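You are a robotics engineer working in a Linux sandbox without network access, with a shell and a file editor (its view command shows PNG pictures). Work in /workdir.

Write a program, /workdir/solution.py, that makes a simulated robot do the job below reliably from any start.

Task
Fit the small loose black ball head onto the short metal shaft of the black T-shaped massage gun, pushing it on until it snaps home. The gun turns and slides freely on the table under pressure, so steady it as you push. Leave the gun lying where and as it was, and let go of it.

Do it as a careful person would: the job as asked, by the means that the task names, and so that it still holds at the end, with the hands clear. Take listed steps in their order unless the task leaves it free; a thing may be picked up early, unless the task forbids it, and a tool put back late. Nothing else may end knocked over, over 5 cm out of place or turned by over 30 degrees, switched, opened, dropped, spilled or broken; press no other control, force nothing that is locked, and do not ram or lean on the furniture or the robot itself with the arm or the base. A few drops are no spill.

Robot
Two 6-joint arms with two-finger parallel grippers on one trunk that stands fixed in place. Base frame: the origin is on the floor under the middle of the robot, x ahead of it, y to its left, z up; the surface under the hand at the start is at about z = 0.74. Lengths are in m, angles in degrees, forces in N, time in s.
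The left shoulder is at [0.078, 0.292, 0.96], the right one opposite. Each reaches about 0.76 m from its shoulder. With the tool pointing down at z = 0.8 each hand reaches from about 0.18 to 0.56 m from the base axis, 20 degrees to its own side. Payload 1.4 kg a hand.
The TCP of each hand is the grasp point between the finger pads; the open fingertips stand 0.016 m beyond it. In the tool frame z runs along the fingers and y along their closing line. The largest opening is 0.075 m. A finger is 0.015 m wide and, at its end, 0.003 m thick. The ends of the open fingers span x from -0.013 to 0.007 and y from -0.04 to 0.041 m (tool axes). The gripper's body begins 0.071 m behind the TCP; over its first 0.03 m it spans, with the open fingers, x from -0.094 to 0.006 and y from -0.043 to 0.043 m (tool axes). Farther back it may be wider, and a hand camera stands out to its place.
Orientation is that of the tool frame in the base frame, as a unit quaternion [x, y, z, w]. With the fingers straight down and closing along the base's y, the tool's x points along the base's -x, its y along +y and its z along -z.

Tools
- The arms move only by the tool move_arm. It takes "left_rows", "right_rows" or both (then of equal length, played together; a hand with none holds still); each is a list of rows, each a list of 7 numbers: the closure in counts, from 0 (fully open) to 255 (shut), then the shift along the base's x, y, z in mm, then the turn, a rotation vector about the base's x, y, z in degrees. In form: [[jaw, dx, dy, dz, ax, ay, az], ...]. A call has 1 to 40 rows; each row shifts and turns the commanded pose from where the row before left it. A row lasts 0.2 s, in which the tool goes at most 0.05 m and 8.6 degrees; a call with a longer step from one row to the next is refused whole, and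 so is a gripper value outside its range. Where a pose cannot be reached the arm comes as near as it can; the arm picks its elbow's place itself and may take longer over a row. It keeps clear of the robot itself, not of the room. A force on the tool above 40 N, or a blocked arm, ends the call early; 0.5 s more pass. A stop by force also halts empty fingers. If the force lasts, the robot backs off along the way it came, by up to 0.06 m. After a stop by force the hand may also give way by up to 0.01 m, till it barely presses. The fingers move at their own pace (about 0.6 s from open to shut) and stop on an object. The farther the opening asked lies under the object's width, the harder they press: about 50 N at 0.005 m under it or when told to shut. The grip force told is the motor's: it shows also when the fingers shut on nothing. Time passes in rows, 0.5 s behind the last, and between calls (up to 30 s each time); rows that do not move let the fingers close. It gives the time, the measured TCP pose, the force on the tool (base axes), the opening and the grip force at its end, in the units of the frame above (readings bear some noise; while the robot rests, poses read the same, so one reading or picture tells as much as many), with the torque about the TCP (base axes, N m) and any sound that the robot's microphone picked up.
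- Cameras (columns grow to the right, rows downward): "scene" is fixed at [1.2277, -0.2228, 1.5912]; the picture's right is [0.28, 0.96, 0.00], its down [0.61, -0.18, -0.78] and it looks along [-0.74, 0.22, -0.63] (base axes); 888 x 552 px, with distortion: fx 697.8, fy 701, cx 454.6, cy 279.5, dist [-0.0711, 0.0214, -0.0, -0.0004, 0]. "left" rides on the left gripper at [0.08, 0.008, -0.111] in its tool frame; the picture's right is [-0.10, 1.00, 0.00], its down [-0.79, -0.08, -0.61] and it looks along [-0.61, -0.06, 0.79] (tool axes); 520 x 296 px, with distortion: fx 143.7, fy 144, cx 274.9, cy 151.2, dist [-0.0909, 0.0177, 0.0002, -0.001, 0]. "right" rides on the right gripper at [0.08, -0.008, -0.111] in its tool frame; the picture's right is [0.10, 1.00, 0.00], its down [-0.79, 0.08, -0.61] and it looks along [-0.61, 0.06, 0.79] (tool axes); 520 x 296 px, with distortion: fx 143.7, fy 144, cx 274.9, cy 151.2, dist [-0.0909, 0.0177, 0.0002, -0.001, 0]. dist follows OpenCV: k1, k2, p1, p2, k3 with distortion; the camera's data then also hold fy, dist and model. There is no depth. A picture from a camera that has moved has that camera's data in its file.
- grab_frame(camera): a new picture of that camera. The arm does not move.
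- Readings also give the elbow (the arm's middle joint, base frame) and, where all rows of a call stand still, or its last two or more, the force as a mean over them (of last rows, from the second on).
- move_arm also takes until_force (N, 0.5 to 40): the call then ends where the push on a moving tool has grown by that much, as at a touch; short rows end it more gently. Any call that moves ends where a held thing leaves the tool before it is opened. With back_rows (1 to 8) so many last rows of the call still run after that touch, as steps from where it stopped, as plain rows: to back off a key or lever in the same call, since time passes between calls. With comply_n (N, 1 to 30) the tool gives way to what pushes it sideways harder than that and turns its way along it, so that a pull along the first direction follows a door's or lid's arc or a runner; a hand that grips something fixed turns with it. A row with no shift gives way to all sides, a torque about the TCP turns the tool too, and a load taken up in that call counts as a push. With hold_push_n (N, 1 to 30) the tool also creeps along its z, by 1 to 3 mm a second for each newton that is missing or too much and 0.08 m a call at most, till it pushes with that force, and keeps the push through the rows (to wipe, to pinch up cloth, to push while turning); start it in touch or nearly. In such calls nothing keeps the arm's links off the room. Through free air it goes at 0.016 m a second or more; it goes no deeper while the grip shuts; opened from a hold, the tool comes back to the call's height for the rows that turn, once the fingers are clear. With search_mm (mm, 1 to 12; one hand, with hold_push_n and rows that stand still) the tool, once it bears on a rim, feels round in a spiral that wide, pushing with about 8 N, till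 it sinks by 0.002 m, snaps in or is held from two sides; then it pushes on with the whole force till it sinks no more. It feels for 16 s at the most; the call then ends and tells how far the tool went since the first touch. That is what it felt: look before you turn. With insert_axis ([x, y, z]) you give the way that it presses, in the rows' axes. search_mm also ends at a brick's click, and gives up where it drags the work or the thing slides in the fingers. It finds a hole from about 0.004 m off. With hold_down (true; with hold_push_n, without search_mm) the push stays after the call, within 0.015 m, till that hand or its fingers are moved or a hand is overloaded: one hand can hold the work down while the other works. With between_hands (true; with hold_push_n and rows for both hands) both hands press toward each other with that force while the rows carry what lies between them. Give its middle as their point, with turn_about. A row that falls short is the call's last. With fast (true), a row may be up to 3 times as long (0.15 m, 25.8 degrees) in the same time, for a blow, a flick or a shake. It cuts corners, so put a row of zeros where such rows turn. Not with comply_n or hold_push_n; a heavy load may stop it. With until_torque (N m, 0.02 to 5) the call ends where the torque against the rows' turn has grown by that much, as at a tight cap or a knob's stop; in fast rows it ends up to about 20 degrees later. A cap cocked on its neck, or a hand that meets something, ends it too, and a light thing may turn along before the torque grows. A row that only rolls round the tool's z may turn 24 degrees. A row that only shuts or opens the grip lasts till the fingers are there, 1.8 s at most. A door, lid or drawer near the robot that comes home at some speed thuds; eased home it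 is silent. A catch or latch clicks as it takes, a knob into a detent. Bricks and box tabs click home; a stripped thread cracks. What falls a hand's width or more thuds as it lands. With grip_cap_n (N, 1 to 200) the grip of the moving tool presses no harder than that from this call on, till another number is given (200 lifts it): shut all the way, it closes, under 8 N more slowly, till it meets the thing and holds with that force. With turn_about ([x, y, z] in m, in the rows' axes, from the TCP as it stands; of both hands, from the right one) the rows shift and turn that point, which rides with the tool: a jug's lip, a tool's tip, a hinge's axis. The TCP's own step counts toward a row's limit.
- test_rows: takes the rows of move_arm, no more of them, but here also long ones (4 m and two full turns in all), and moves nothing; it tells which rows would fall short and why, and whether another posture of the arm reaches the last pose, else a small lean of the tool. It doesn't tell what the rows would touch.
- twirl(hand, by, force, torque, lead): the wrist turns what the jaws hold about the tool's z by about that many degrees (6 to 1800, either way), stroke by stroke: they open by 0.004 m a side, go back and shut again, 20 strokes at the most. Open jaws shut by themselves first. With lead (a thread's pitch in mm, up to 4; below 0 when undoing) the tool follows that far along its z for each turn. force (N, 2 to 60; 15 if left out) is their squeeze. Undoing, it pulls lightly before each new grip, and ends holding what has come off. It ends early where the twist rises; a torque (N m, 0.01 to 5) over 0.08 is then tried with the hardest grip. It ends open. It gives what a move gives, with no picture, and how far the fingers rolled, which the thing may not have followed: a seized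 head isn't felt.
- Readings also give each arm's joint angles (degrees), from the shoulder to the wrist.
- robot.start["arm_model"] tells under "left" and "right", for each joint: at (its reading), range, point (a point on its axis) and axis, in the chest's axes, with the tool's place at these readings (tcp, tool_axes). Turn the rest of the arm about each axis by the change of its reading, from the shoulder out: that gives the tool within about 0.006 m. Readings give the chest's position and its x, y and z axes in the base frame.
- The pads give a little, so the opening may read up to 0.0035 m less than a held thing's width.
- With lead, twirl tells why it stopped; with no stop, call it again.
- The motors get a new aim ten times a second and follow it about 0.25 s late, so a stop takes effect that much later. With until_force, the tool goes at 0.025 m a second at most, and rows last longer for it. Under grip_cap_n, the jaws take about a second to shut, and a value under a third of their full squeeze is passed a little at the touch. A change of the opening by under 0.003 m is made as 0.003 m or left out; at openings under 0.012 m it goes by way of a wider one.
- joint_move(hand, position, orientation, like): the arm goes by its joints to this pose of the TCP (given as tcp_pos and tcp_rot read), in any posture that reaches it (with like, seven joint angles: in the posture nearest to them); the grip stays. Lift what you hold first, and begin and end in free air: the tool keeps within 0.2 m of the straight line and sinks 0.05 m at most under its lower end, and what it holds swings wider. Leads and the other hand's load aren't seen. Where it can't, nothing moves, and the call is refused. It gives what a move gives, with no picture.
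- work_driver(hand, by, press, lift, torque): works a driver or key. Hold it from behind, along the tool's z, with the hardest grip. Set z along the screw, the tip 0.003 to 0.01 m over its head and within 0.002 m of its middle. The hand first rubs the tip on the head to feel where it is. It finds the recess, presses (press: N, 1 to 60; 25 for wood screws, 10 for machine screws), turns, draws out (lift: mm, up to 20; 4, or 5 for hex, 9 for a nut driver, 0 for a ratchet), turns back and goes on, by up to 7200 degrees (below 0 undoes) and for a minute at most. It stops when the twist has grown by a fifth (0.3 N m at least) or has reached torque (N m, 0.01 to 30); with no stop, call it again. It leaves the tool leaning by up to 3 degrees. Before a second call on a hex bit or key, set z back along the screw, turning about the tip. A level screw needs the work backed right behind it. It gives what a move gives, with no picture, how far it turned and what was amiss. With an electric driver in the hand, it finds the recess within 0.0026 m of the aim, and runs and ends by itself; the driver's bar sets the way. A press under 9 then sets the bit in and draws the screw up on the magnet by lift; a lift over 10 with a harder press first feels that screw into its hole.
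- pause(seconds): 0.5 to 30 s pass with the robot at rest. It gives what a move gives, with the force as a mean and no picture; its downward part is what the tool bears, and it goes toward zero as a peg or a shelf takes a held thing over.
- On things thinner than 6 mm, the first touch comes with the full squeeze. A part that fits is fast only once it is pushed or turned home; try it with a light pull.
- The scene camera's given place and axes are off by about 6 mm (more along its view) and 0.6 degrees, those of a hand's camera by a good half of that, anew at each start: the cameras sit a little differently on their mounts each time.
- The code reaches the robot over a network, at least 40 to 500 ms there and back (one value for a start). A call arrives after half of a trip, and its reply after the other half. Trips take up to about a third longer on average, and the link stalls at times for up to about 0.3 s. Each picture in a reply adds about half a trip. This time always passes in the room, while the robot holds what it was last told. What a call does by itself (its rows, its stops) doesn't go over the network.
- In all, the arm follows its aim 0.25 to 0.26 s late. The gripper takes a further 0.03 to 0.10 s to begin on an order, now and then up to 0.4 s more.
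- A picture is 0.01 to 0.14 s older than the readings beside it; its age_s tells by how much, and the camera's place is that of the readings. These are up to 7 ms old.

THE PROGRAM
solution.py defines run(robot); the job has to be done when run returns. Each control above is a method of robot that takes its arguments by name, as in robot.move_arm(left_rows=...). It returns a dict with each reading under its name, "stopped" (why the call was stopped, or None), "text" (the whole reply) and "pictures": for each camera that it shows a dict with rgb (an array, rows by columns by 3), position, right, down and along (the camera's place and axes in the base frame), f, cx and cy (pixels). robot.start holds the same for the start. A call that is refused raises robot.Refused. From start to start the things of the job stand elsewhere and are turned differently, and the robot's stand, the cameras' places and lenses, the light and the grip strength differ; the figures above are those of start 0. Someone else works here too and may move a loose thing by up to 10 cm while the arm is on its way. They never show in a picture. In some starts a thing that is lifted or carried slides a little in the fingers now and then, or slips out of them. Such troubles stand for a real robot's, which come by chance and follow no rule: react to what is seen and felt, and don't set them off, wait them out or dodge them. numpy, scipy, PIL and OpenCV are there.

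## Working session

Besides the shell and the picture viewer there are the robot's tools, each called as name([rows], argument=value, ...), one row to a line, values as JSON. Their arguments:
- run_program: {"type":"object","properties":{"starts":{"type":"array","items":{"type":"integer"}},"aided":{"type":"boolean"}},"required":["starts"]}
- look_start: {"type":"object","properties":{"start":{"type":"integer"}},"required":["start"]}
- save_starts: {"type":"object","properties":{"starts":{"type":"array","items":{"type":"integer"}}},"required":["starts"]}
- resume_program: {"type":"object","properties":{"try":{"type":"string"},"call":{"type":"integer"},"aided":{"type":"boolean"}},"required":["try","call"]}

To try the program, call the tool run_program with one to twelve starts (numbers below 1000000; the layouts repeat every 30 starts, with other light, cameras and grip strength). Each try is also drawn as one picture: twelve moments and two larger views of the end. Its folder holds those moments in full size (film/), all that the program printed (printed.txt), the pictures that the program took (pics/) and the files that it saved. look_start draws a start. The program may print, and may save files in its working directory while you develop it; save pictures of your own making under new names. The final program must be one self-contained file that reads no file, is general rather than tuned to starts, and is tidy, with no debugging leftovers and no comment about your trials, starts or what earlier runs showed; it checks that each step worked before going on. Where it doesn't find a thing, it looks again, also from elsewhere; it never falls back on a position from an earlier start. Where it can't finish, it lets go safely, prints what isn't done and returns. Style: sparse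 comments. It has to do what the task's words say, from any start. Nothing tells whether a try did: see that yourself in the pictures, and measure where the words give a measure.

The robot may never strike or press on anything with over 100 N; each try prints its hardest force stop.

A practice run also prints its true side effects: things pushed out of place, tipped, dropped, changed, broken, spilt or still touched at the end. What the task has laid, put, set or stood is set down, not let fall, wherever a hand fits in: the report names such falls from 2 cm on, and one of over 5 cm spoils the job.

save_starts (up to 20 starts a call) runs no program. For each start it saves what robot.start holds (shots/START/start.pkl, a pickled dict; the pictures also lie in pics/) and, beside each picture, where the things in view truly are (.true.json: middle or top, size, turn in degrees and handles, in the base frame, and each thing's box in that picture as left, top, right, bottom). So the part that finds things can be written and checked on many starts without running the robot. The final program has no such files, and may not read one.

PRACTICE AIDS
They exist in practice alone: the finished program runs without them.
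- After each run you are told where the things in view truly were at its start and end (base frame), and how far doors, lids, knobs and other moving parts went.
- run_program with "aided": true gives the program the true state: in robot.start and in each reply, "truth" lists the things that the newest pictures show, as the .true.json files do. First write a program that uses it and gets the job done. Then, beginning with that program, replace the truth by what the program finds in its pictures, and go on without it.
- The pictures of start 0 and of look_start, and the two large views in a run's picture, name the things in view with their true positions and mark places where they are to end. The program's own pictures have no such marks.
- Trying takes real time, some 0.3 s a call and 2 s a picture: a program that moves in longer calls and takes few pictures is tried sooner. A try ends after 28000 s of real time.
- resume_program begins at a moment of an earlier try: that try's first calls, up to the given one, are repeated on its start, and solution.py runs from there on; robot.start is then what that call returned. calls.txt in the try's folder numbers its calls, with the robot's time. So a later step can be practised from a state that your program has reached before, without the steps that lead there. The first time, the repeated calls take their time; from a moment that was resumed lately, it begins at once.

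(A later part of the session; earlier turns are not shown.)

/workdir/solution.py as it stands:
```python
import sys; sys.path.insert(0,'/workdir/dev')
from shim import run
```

```bash
cd /workdir; cat dev/p2.py; cat dev/build.sh; cat dev/sub.py
```

```text
# ---------------------------------------------------------------- planning

OPEN, BALL_GAP, LOOSE_GAP = 0.075, 0.035, 0.045
BALL_IN_TOOL = np.array([-0.001, 0, 0.0085])
GUN_IN_TOOL = np.array([0, 0, 0.006])
HOVER = 0.06
APPROACH = np.array([0.025, 0, 0.045])
# Grips on the gun: x, y, heading of the hand's camera side in degrees, and how poorly each takes the push.
GUN_GRIPS = np.array([[-0.093, 0, 0, 0.3], [-0.093, 0, 180, 0.3], [-0.06, -0.042, 90, 0], [-0.06, -0.058, 90, 0.3],
                      [-0.06, -0.07, 270, 1.2], [-0.06, -0.088, 270, 2]])
GUN_TIPS = np.array([SEAT, BARREL[0], HANDLE[0], HANDLE[1], (HANDLE[0] + HANDLE[1]) / 2])
SLIDE_COST = 0.8


def tilted(lean, side):
    """Axes of a tool that points down with its camera toward +x, leant that way and tipped sideways (degrees)."""
    return Rotation.from_euler("YX", np.c_[lean, 180 + side], degrees=True).as_matrix()


def shortfall(value, least, enough):
    """0 where a clearance is ample, rising to 1 where it is just bearable, infinite below that."""
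    return np.where(value >= least, (np.maximum(enough - value, 0) / (enough - least)) ** 2, np.inf)


def separation(a, b):
    """Clearance between each posture in a and each in b, both given as (centres, radii)."""
    flat = b[0].reshape(-1, 3)
    return np.array([((cdist(centres, flat) - a[1][:, None]).min(0).reshape(-1, len(b[1])) - b[1]).min(1)
                     for centres in a[0].reshape(-1, len(a[1]), 3)])


def between(first, second, share):
    """The gun's pose part way along a slide."""
    middles = [origin + axes @ GUN_MIDDLE for origin, axes in (first, second)]
    axes = turn(share * rotvec(second[1] @ first[1].T)[2]) @ first[1]
    return middles[0] + share * (middles[1] - middles[0]) * [1, 1, 0] - axes @ GUN_MIDDLE, axes


def on(gun, points, axes=np.eye(3)):
    """Points and axes that are given in the gun's frame, in the base frame."""
    return gun[0] + points @ gun[1].T, gun[1] @ axes


class Planner:
    def __init__(self, tracker):
        self.tracker, self.clutter = tracker, Clutter(tracker)
        self.care = 1  # the weight of clearances against other costs

    def crowding(self, centres, radii):
        """The cost of being near other things; it stays finite, as their extent is only roughly known."""
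        return 50 * np.maximum(2 - self.clutter.distance(centres) / radii, 0) ** 2 @ radii

    def room(self, centres, radii, gun=None):
        """Each sphere's clearance from the table, the gun and the robot's beam."""
        gun = gun_distance(centres, gun or self.tracker.frame("gun")) - radii
        table = centres[..., 2] - radii - TABLE
        beam = size(np.maximum(centres[..., ::2] - BEAM_CORNER, 0)) - radii
        return table, gun, beam

    def rate(self, hand, positions, axes, gap, above, gun=None):
        """Joints at and `above` tool poses, and their costs."""
        joints, raised = inverse(hand, positions, axes), inverse(hand, positions + above, axes)
        cost = shortfall(np.minimum(joint_margin(joints), joint_margin(raised)), 4 * DEG, 22 * DEG)
        centres, radii = arm_spheres(hand, np.nan_to_num(joints), gap)
        table, gun, beam = self.room(centres, radii, gun)
        cost += shortfall(table[:, FINGER_PARTS:].min(1), 0.008, 0.025) + 0.5 * shortfall(table.min(1), 0.001, 0.005)
        cost += 0.5 * shortfall(gun.min(1), 0.002, 0.008) + shortfall(beam.min(1), 0.015, 0.04)
        cost += self.crowding(centres, radii)
        return np.nan_to_num(joints), np.nan_to_num(raised), self.care * cost

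    def holds(self, hand, gun):
        """Ways to grip the gun where it lies: tool poses in the gun frame and costs."""
        index, lean, side = grid(range(len(GUN_GRIPS)), range(-30, 46, 5), range(-16, 17, 8)).T
        grips = GUN_GRIPS[index.astype(int)]
        axes = turn(grips[:, 2] * DEG) @ tilted(lean, side)
        positions = grips[:, :3] * [1, 1, 0] - axes @ GUN_IN_TOOL
        cost = self.rate(hand, *on(gun, positions, axes), OPEN - 0.01, HOVER * UP)[2] + grips[:, 3] + (lean / 70) ** 2 + (side / 30) ** 2
        return positions[cost < np.inf], axes[cost < np.inf], cost[cost < np.inf]

    def slides(self, hand, positions, axes, first, second):
        """For each grip, the joints after sliding the gun between two poses, and the cost of the worst moment."""
        poses = [between(first, second, share) for share in np.linspace(0, 1, 6)]
        joints, _, costs = zip(*(self.rate(hand, *on(gun, positions, axes), OPEN - 0.01, 0.01 * UP, gun) for gun in poses))
        hits = np.array([(self.clutter.distance(on(gun, GUN_TIPS)[0]) < 0.03).sum() for gun in poses])
        smooth = abs(np.diff(joints, axis=0)).max((0, 2)) < 1
        return joints[-1], np.where(smooth, np.max(costs, 0) - costs[0], np.inf) + 1.5 * (hits.max() - hits[0])

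    def fits(self, hand, tilts, gun):
        """Ways to bring the ball to the shaft with one of these tilts: their index, joints, axes in the gun frame, spheres, costs."""
        index, heading = grid(range(len(tilts)), range(0, 360, 6)).T
        index = index.astype(int)
        axes = turn(heading * DEG) @ tilts[index]
        skew = np.arctan2(abs(axes[:, 0, 1]), abs(axes[:, 1, 1]))
        usable = (skew < 37 * DEG) & (axes[:, 0, 0] < 0)
        index, axes, skew = index[usable], axes[usable], skew[usable]
        joints, raised, cost = self.rate(hand, *on(gun, SEAT - axes @ BALL_IN_TOOL, axes), BALL_GAP, gun[1] @ APPROACH, gun)
        centres, radii = arm_spheres(hand, np.stack([joints, raised], 1), BALL_GAP)
        cost += self.care * self.crowding(centres[:, 1], radii)
        spheres = centres.reshape(len(joints), -1, 3), np.r_[radii, radii]
        return index, joints, axes, spheres, cost + (skew / (45 * DEG)) ** 2 + 0.3 * (1 + axes[:, 2, 2]) + 15 * axes[:, 2, 1] ** 2

    def can_fit(self, hand, axes):
        """Whether the ball can be brought to the shaft with these axes, the other arm staying as it is."""
        gun = self.tracker.frame("gun")
        joints, _, cost = self.rate(hand, *on(gun, SEAT - axes[None] @ BALL_IN_TOOL, axes[None]), BALL_GAP, gun[1] @ [0.01, 0, 0], gun)
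        return cost[0] < 4 * self.care and separation(self.spheres(OTHER[hand], self.tracker.joints(OTHER[hand])), self.spheres(hand, joints)) > 0.01

    def picks(self, hand, tilts):
        """Ways to pick the ball up, a row of headings for each tilt: joints, axes and costs."""
        axes = (turn(np.arange(0, 360, 10) * DEG) @ tilts[:, None]).reshape(-1, 3, 3)
        joints, _, cost = self.rate(hand, self.tracker.frame("ball")[0] - axes @ BALL_IN_TOOL, axes, OPEN - 0.01, HOVER * UP)
        return joints.reshape(len(tilts), -1, 6), axes.reshape(len(tilts), -1, 3, 3), cost.reshape(len(tilts), -1)

    def places(self, gun):
        """Poses in which to work on the gun and their costs: first where it lies, then ever farther slid and turned."""
        middle = gun[0] + gun[1] @ GUN_MIDDLE
        places = [(0, gun)]
        for share, angle in grid((0, 0.5, 1), np.arange(-160, 161, 20) * DEG):
            shift, axes = share * np.r_[WORK_SPOT - middle[:2], 0], turn(angle) @ gun[1]
            places.append((SLIDE_COST + 2 * size(shift) + 0.3 * abs(angle), (middle + shift - axes @ GUN_MIDDLE, axes)))
        return sorted(places, key=lambda place: place[0])

    def plan(self, carriers=HANDS, held=None):
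        """The best postures for both hands; `held` gives the tool's axes at the pick if the ball is already in hand."""
        best, lying = {"cost": np.inf}, self.tracker.frame("gun")
        tilts = tilted(*grid(range(-30, 46, 5), (-8, 0, 8)).T) if held is None else held[None]
        holds = {carrier: self.holds(OTHER[carrier], lying) for carrier in carriers}
        picks = {carrier: self.picks(carrier, tilts) for carrier in carriers if held is None}
        for (detour, place), carrier in product(self.places(lying), carriers):
            positions, hold_axes, hold_cost = holds[carrier]
            if detour + hold_cost.min(initial=np.inf) >= best["cost"]:
                continue
            tilt, joints, fit_axes, fit_spheres, fit_cost = self.fits(carrier, tilts, place)
            if held is None:
                pick_joints, pick_axes, pick_cost = picks[carrier]
                pick_cost = 0.7 * pick_cost[tilt] + 0.1 * (pick_joints[tilt, :, 5] - joints[:, 5:]) ** 2
                fit_cost = fit_cost + pick_cost.min(1)
            if detour + hold_cost.min() + fit_cost.min() >= best["cost"]:
                continue
            hold_joints, slide_cost = self.slides(OTHER[carrier], positions, hold_axes, lying, place)
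            hold_cost = hold_cost + slide_cost + detour
            for i in np.argsort(hold_cost):
                hopeful = np.flatnonzero(fit_cost + hold_cost[i] < best["cost"])
                if not len(hopeful):
                    break
                apart = separation(arm_spheres(OTHER[carrier], hold_joints[i], 0.045), (fit_spheres[0][hopeful], fit_spheres[1]))[0]
                cost = hold_cost[i] + fit_cost[hopeful] + 2 * self.care * shortfall(apart, 0.015, 0.05)
                j = hopeful[cost.argmin()]
                if cost.min() < best["cost"]:
                    best = {"cost": cost.min(), "carrier": carrier, "hold": (positions[i], hold_axes[i]), "fit": fit_axes[j],
                            "pick": pick_axes[tilt[j], pick_cost[j].argmin()] if held is None else held,
                            "place": place if detour else None}
        if np.isinf(best["cost"]):
            raise Trouble("no posture lets both hands work on the gun")
        return best

    def spheres(self, hand, joints):
        return arm_spheres(hand, joints, self.tracker.gap[hand])

    def way(self, hand, start, goal, other):
        """Cost and corners of the best path between two postures, with the other arm at the joints `other`."""
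        ends = forward(hand, np.array([start, goal]))
        home = unit(ARM_BASE[hand] * [1, 1.3, 0] - ends[0] * [1, 1, 0])
        paths = [np.array([start, goal])]
        if np.array_equal(start, goal):
            return 0, paths[0]
        for lift, back, forth in grid((0, 0.04, 0.09, 0.15), (0, 0.06, 0.14), (0, 0.06, 0.14))[1:]:
            shifted = inverse(hand, ends[0] + lift * UP + home * [[back], [forth]], ends[1])
            paths += [np.array([start, *shifted, goal]), np.array([start, shifted.mean(0), goal])]
        best = np.inf, None
        for path in paths:
            length = size(np.diff(forward(hand, path)[0], axis=0)).sum()
            if joint_margin(path[1:]).min() < 2 * DEG or not length < best[0]:
                continue
            centres, radii = self.spheres(hand, np.vstack([np.linspace(a, b, 48 // (len(path) - 1)) for a, b in zip(path, path[1:])]))
            table, gun, beam = (values.min(1) for values in self.room(centres, radii))
            arm = separation(self.spheres(OTHER[hand], other), (centres, radii))[0]
            lack = [np.max(min(enough, *values[[0, -1]]) - values) for values, enough in
                    ((table, 0.04), (gun, 0.025), (beam, 0.03), (arm, 0.045), (-self.crowding(centres, radii) / 50, 0))]
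            cost = length + 20 * sum(lack)
            if cost < best[0] and arm.min() > min(0.012, arm[0] - 0.003) and min(table.min(), gun.min(), beam.min()) > -0.005:
                best = cost, path
        return best

    def passage(self, hand, start, goal, taken, other):
        """Paths that bring a hand to `goal`, the other arm first getting out of its way and clear of the spheres `taken`."""
        swing = 1 if hand == "right" else -1
        position, axes = forward(OTHER[hand], other)
        inward = unit((ARM_BASE[OTHER[hand]] - position) * [1, 1, 0])
        offsets = grid((0, 0.04, 0.1, 0.16), (0, 0.05, 0.1, 0.15), np.arange(0, 1.3, 0.15))
        asides = inverse(OTHER[hand], position + np.outer(offsets[:, 0], UP) + np.outer(offsets[:, 1], inward), axes + np.zeros((len(offsets), 1, 1)))
        asides[:, 0] += swing * offsets[:, 2]
        asides = np.vstack([other, asides[1:][joint_margin(asides[1:]) > 3 * DEG]])
        spheres = self.spheres(OTHER[hand], asides)
        apart = separation(taken, spheres).min(0)
        _, gun, beam = (values.min(1) for values in self.room(*spheres))
        costs = size(forward(OTHER[hand], asides)[0] - position) + shortfall(apart, 0.012, 0.06)
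        costs[1:] += 0.05 + (shortfall(np.minimum(gun, beam), 0.015, 0.04) + 0.5 * self.crowding(*spheres))[1:]
        best = np.inf, None
        for i in np.argsort(costs)[:12]:
            if costs[i] + size(forward(hand, goal)[0] - forward(hand, start)[0]) < best[0]:
                first, second = self.way(OTHER[hand], other, asides[i], start) if i else (0, None), self.way(hand, start, goal, asides[i])
                if costs[i] + 0.3 * first[0] + second[0] < best[0]:
                    best = costs[i] + 0.3 * first[0] + second[0], [(OTHER[hand], first[1])] * bool(i) + [(hand, second[1])]
        if best[1] is None:
            raise Trouble(f"no clear way for the {hand} arm")
        return best[1]
cd /workdir; cat dev/p1.py dev/p2.py dev/p3.py > dev/sol.py
if [ "$1" = final ]; then cp dev/sol.py solution.py; else printf "import sys; sys.path.insert(0,'/workdir/dev')\nfrom shim import run\n" > solution.py; fi
def sub(f,a,b):
    f='/workdir/dev/'+f+'.py'; s=open(f).read(); assert s.count(a)==1,(f,a,s.count(a)); open(f,'w').write(s.replace(a,b))
```

```bash
cd /workdir; sed -n 1,330p dev/p1.py
```

```text
"""Fit the loose ball head onto the shaft of the massage gun.

One hand steadies the gun where it lies while the other picks the ball up, keeps it the same way up
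and pushes it on. Lengths are in m, forces in N and angles in rad.
"""
from contextlib import suppress
from itertools import product

import cv2
import numpy as np
from scipy.ndimage import binary_opening, distance_transform_edt, map_coordinates
from scipy.spatial.distance import cdist
from scipy.spatial.transform import Rotation

HANDS = ("left", "right")
OTHER = {"left": "right", "right": "left"}
UP = np.array([0.0, 0.0, 1.0])
DEG = np.pi / 180
TABLE = 0.74
WORK_SPOT = np.array([0.43, 0.05])  # well within the reach of both hands

# Gun frame: origin in the middle of the barrel's front face, x along the shaft, z up.
# A cylinder is (one end, other end, radius).
BARREL = (np.array([-0.105, 0, 0]), np.zeros(3), 0.021)
HANDLE = (np.array([-0.06, 0, 0]), np.array([-0.06, -0.115, 0]), 0.018)
SHAFT = (np.zeros(3), np.array([0.013, 0, 0]), 0.004)
GUN_MIDDLE = np.array([-0.056, -0.035, 0])
SEAT = np.array([0.028, 0, 0.0005])
BALL_RADIUS = 0.015


class Trouble(Exception):
    """A step did not work."""


def unit(v):
    return v / np.linalg.norm(v, axis=-1, keepdims=True)


def dot(a, b):
    return (a * b).sum(-1)


def size(v):
    return np.linalg.norm(v, axis=-1)


def rot(vector):
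    return cv2.Rodrigues(np.asarray(vector, float))[0]


def rotvec(matrix):
    return Rotation.from_matrix(matrix).as_rotvec()


def turn(angle):
    return Rotation.from_rotvec(np.multiply.outer(angle, UP)).as_matrix()


def grid(*axes):
    return np.stack(np.meshgrid(*axes, indexing="ij"), -1).reshape(-1, len(axes)).astype(float)


# ---------------------------------------------------------------- arms

# Joints: swing, shoulder, elbow, wrist pitch, wrist yaw, roll.
ARM_BASE = {"left": np.array([0.06, 0.3, 0.96]), "right": np.array([0.06, -0.3, 0.96])}
SHOULDER_OFFSET, UPPER_ARM, FOREARM, WRIST_LINK = 0.02, 0.264, 0.2523, 0.074
FOREARM_KINK = 13.76 * DEG
WRIST_IN_TOOL = np.array([-0.044, 0, -0.1663])
JOINT_MIN = np.array([-140, -88, 12, -88, -78, -118]) * DEG
JOINT_MAX = np.array([140, 118, 149, 88, 78, 118]) * DEG
STIFFNESS = np.array([80.0, 80, 80, 10, 10, 10])
HAND_WEIGHT_AT = np.array([-0.044, 0, -0.12])
WRIST_GIVE = np.array([0, 0, 0, 9.5, 9.5, 0]) * DEG  # for each metre of the weight's lever
BEAM_CORNER = np.array([0.16, 0.87])

# Tool frame; a finger's y counts outward from its pad.
FINGER_SPHERES = np.array([
    [-0.003, 0.002, 0.009, 0.007], [-0.004, 0.004, -0.004, 0.010], [-0.008, 0.009, -0.022, 0.014],
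    [-0.010, 0.012, -0.040, 0.016], [-0.036, 0.010, -0.040, 0.014], [-0.012, 0.016, -0.062, 0.018],
    [-0.045, 0.016, -0.062, 0.018], [-0.078, 0.016, -0.062, 0.018]])
PALM_SPHERES = np.array([
    [-0.02, 0.022, -0.084, 0.026], [-0.02, -0.022, -0.084, 0.026], [-0.07, 0.022, -0.084, 0.026],
    [-0.07, -0.022, -0.084, 0.026], [-0.044, 0, -0.12, 0.034], [-0.044, 0, -0.166, 0.04],
    [0.01, 0, -0.114, 0.013], [0.04, 0, -0.116, 0.013], [0.062, 0, -0.118, 0.016], [0.087, 0, -0.12, 0.024]])
FINGER_CORNERS = np.array([
    [0.006, 0, 0.016], [0.006, 0.003, 0.016], [-0.005, 0, 0.016], [-0.005, 0.003, 0.016],
    [0.006, 0, -0.07], [0.006, 0.036, -0.06], [-0.075, 0, -0.065], [-0.075, 0.02, -0.065]])
FINGER_INNER_EDGE = np.array([[-0.001, 0, 0.0156], [-0.0056, 0, 0.0136], [-0.0085, 0, 0.0107], [-0.018, 0, -0.0006]])
FINGER_OUTER_EDGE = np.array([[0.005, 0.0044, 0.0075], [0.005, 0.0077, -0.0079], [0.005, 0.0155, -0.0267]])
FINGER_PARTS = 2 * len(FINGER_SPHERES)


def inverse(hand, position, axes):
    """Joint angles for tool poses, NaN where out of reach."""
    wrist = position + axes @ WRIST_IN_TOOL - ARM_BASE[hand]
    swing = np.arctan2(wrist[..., 1], wrist[..., 0])
    ahead = np.stack([np.cos(swing), np.sin(swing), 0 * swing], -1)
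    across = np.cross(UP, ahead)
    x, z = axes[..., 0], axes[..., 2]
    slope = np.arctan2(z[..., 2], dot(z, ahead))
    slope = np.where(slope > np.pi / 2, slope - 2 * np.pi, slope)
    x0 = np.cross(across, np.cos(slope)[..., None] * ahead + np.sin(slope)[..., None] * UP)
    out = dot(wrist, ahead) - SHOULDER_OFFSET - WRIST_LINK * np.cos(slope)
    high = wrist[..., 2] - WRIST_LINK * np.sin(slope)
    cosine = (out ** 2 + high ** 2 - UPPER_ARM ** 2 - FOREARM ** 2) / (2 * UPPER_ARM * FOREARM)
    bend = np.arccos(np.where(abs(cosine) <= 1, cosine, np.nan))
    rise = np.arctan2(high, out) + np.arctan2(FOREARM * np.sin(bend), UPPER_ARM + FOREARM * np.cos(bend))
    return np.stack([swing, np.pi / 2 - rise, bend, rise - bend - FOREARM_KINK - slope,
                     np.arcsin(np.clip(dot(z, across), -1, 1)), np.arctan2(dot(x, np.cross(z, x0)), dot(x, x0))], -1)


def chain(hand, joints):
    """Tool position and axes, and a point on each joint's axis with its direction."""
    swing, shoulder, bend, pitch, yaw, roll = np.moveaxis(joints[..., None], -2, 0)
    ahead = np.cos(swing) * [1, 0, 0] + np.sin(swing) * [0, 1, 0]
    across = np.cross(UP, ahead)
    points = [ARM_BASE[hand] + 0 * ahead, ARM_BASE[hand] + SHOULDER_OFFSET * ahead]
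    slope = np.pi / 2
    for length, angle in ((UPPER_ARM, shoulder), (FOREARM, bend), (WRIST_LINK, pitch + FOREARM_KINK)):
        slope = slope - angle
        link = np.cos(slope) * ahead + np.sin(slope) * UP
        points.append(points[-1] + length * link)
    z = np.cos(yaw) * link + np.sin(yaw) * across
    x0 = np.cross(across, link)
    x = np.cos(roll) * x0 + np.sin(roll) * np.cross(z, x0)
    axes = np.stack([x, np.cross(z, x), z], -1)
    directions = np.stack([UP + 0 * z, across, across, across, -x0, z], -2)
    return points[-1] - axes @ WRIST_IN_TOOL, axes, np.stack(points + points[-1:], -2), directions


def forward(hand, joints):
    return chain(hand, joints)[:2]


def jacobian(hand, joints):
    """The tool's shift and turn for a turn of each joint."""
    position, _, points, directions = chain(hand, joints)
    return np.c_[np.cross(directions, position - points), directions].T


def droop(hand, joints):
    """How far the hand's weight bends the wrist's joints beyond their readings."""
    position, axes, points, directions = chain(hand, joints)
    return WRIST_GIVE * np.cross(position + axes @ HAND_WEIGHT_AT - points, directions)[:, 2]


def joint_margin(joints):
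    return np.nan_to_num(np.minimum(joints - JOINT_MIN, JOINT_MAX - joints).min(-1), nan=-1.0)


def finger(points, side, gap):
    return (points[:, :3] + [0, gap / 2, 0]) * [1, side, 1]


def arm_spheres(hand, joints, gap):
    """Centres and radii of spheres that cover an arm, the fingers first."""
    position, axes, points, directions = chain(hand, joints)
    local = np.vstack([finger(FINGER_SPHERES, 1, gap), finger(FINGER_SPHERES, -1, gap), PALM_SPHERES[:, :3]])
    shoulder, elbow, pitch, wrist = (points[..., i, :] for i in (1, 2, 3, 4))
    motor = directions[..., 4, :]
    links = [wrist + 0.065 * motor, pitch, (pitch + wrist) / 2 + 0.03 * motor]
    links += [elbow + (pitch - elbow) * k + 0.02 * UP for k in (0, 0.25, 0.5, 0.75)]
    links += [shoulder + (elbow - shoulder) * k for k in (0.3, 0.55, 0.8)]
    centres = np.concatenate([position[..., None, :] + local @ np.swapaxes(axes, -1, -2), np.stack(links, -2)], -2)
    return centres, np.r_[FINGER_SPHERES[:, 3], FINGER_SPHERES[:, 3], PALM_SPHERES[:, 3], 0.042, 0.048, 0.04, [0.052] * 7]


# ---------------------------------------------------------------- outlines

def cylinder_distance(points, cylinder):
    a, b, radius = cylinder
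    length, axis = size(b - a), unit(b - a)
    along = (points - a) @ axis
    beside = size(points - a - along[..., None] * axis) - radius
    beyond = abs(along - length / 2) - length / 2
    return np.minimum(np.maximum(beside, beyond), 0) + np.hypot(np.maximum(beside, 0), np.maximum(beyond, 0))


def gun_distance(points, gun):
    local = (points - gun[0]) @ gun[1]
    return np.minimum(cylinder_distance(local, BARREL), cylinder_distance(local, HANDLE))


def sight_meets(eye, points, cylinder):
    a, b, radius = cylinder
    length, axis = size(b - a), unit(b - a)
    ray, origin = points - eye, eye - a
    flat_ray, flat_origin = ray - np.outer(ray @ axis, axis), origin - (origin @ axis) * axis
    square, half = dot(flat_ray, flat_ray), flat_ray @ flat_origin
    root = np.sqrt(np.maximum(half ** 2 - square * (flat_origin @ flat_origin - radius ** 2), 0))
    ends = np.sort(np.outer([-origin @ axis, length - origin @ axis], 1 / (ray @ axis + 1e-12)), 0)
    return np.maximum((-half - root) / square, ends[0]) < np.minimum((-half + root) / square, ends[1])


def circle(axis, count):
    u = unit(np.cross(axis, [0.3, 0.5, 0.8]))
    angle = np.arange(count) * 2 * np.pi / count
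    return np.outer(np.cos(angle), u) + np.outer(np.sin(angle), np.cross(axis, u))


def gun_outline(eye):
    """Points of the gun's silhouette as seen from eye, and their outward normals."""
    points, normals = [], []
    for a, b, radius in (BARREL, HANDLE):
        axis = unit(b - a)
        toward = eye - a - ((eye - a) @ axis) * axis
        sine = min(radius / size(toward), 1)
        for side in (1, -1):
            normal = sine * unit(toward) + side * np.sqrt(1 - sine ** 2) * np.cross(axis, unit(toward))
            points.append(a + np.outer(np.linspace(0.03, 0.97, 32), b - a) + radius * normal)
            normals.append(np.tile(normal, (32, 1)))
        ring = circle(axis, 44)
        for end in (a, b):
            points.append(end + radius * ring)
            normal = unit(np.cross(np.cross(axis, ring), points[-1] - eye))
            normals.append(normal * np.sign(dot(normal, points[-1] - (a + b) / 2))[:, None])
    points, normals = np.vstack(points), np.vstack(normals)
    hidden = np.any([sight_meets(eye, points + step * normals, part) for step in (0.0002, 0.003)
                     for part in (BARREL, HANDLE, SHAFT[:2] + (0.005,))], 0)
    return points[~hidden], normals[~hidden]


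def ball_outline(eye):
    sine = BALL_RADIUS / size(eye)
    normals = sine * unit(eye) + np.sqrt(1 - sine ** 2) * circle(unit(eye), 48)
    return BALL_RADIUS * normals, normals


def finger_outline(eye, gap):
    points, normals = [], []
    for side in (1, -1):
        for edge, outward in ((FINGER_INNER_EDGE, -side), (FINGER_OUTER_EDGE, side)):
            corners = finger(edge, side, gap)
            for a, b in zip(corners, corners[1:]):
                count = int(size(b - a) / 0.002)
                points.append(a + np.outer((np.arange(count) + 0.5) / count, b - a))
                normal = unit(np.cross(b - a, points[-1] - eye))
                normals.append(normal * np.sign(normal[:, 1:2]) * outward)
    return np.vstack(points), np.vstack(normals)


BLOB = np.vstack([np.sin(a) * UP + np.cos(a) * circle(UP, 12) for a in np.linspace(-1.4, 1.4, 7)])


# ---------------------------------------------------------------- seeing

def disc(radius):
    return cv2.getStructuringElement(cv2.MORPH_ELLIPSE, (2 * radius + 1, 2 * radius + 1))


class View:
    """A picture with its lens."""

    def __init__(self, picture):
        self.rgb = np.asarray(picture["rgb"])
        self.grey = self.rgb.astype(np.float32).mean(2) + 8
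        self.tone = np.log(cv2.GaussianBlur(self.grey, (0, 0), 0.7))
        self.position = np.array(picture["position"], float)
        self.axes = Rotation.from_matrix(np.array([picture[k] for k in ("right", "down", "along")]).T).as_matrix()
        self.focal = np.array([picture["f"], picture.get("fy", picture["f"])])
        self.centre = np.array([picture["cx"], picture["cy"]])
        self.distortion = np.array(picture.get("dist", np.zeros(5)), float)

    def project(self, points, eye, axes):
        local = (points - eye) @ axes
        depth = np.maximum(local[..., 2], 0.004)
        x, y = local[..., 0] / depth, local[..., 1] / depth
        k1, k2, p1, p2, k3 = self.distortion
        r2 = np.minimum(x * x + y * y, 8)
        radial = 1 + r2 * (k1 + r2 * (k2 + r2 * k3))
        return np.stack([x * radial + 2 * p1 * x * y + p2 * (r2 + 2 * x * x),
                         y * radial + 2 * p2 * x * y + p1 * (r2 + 2 * y * y)], -1) * self.focal + self.centre

    def sample(self, image, pixels):
        index = np.clip(np.rint(pixels), 0, np.array(image.shape[::-1]) - 1).astype(int)
        return image[index[..., 1], index[..., 0]]

    def edges(self, pixels, normals, reach):
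        """How far along each normal a dark thing gives way to the bright table, and whether it clearly does."""
        steps = np.arange(-reach.max() - 2.5, reach.max() + 2.6, 0.25)
        line = pixels[:, None] + normals[:, None] * steps[:, None]
        profile = map_coordinates(self.grey, [line[..., 1], line[..., 0]], order=1, mode="nearest")
        slope = (profile[:, 14:-6] - profile[:, 6:-14]) / np.sqrt(profile[:, 14:-6])
        peak = (slope * (abs(steps[10:-10]) <= reach[:, None])).argmax(1)
        window = np.take_along_axis(profile, peak[:, None] + np.arange(21), 1)
        dark, bright = window[:, :3].mean(1), window[:, -3:].mean(1)
        share = np.clip((window - dark[:, None]) / np.maximum(bright - dark, 1)[:, None], -0.2, 1.2)
        offset = steps[peak + 10] + 0.25 * (10.5 - share.sum(1))
        steep = share[:, 15] - share[:, 5] > 0.55
        return offset, (bright > 1.5 * dark) & steep & (abs(offset) < reach)


GUN, BALL = slice(0, 6), slice(6, 9)
POSE_ERROR = {"scene": slice(9, 15), "left": slice(15, 21), "right": slice(21, 27)}
MOUNT_ERROR = {"left": slice(27, 30), "right": slice(30, 33)}
EDGE_BIAS = {"scene": 33, "left": 34, "right": 35}
JOINT_ERROR = {"left": slice(36, 42), "right": slice(42, 48)}
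JOINT_SPREAD = np.array([0.8, 0.35, 0.35, 2, 2, 2]) * DEG
HAND_SPREAD = np.r_[[0.003] * 3, [1 * DEG] * 3]  # beyond what the joints' fixed errors explain
LOOSE = {"gun": (GUN, np.array([0.05, 0.05, 0.0004, 0.005, 0.003, 0.4])), "ball": (BALL, np.array([0.05, 0.05, 0.0002]))}

NEARBY = grid(*[np.arange(-0.015, 0.0151, 0.003)] * 2, np.arange(-0.012, 0.0121, 0.004))


def on_table(thing, state):
    """A loose thing's part of the state, with the thing lying on the table."""
    return [*state[:2], TABLE + 0.0203, 0.02, 0, state[5]] if thing == "gun" else [*state[BALL][:2], TABLE + BALL_RADIUS]


class Tracker:
    """Kalman filter over the gun, the ball and the errors of arms and cameras, fed by outline edges.

    The gun is its middle with roll, pitch and yaw; the ball is in the frame of its bearer, a hand or the gun, if it has one.
    """

    def __init__(self, start):
        self.state = np.r_[WORK_SPOT, np.zeros(4), WORK_SPOT, np.zeros(40)]
        self.cov = np.diag(np.r_[LOOSE["gun"][1], LOOSE["ball"][1], [0.008] * 3, [0.6 * DEG] * 3,
                                 HAND_SPREAD, HAND_SPREAD, [0.003] * 6, [0.3] * 3, JOINT_SPREAD, JOINT_SPREAD] ** 2)
        self.known, self.gripped, self.bearer = set(), set(), None
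        self.read, self.gap, self.force, self.mount, self.levers, self.droop = ({} for _ in range(6))
        self.follow(start)
        for hand in HANDS:
            view, (position, axes) = View(start["pictures"][hand]), self.read[hand]
            self.mount[hand] = (view.position - position) @ axes, axes.T @ view.axes

    @property
    def carrier(self):
```

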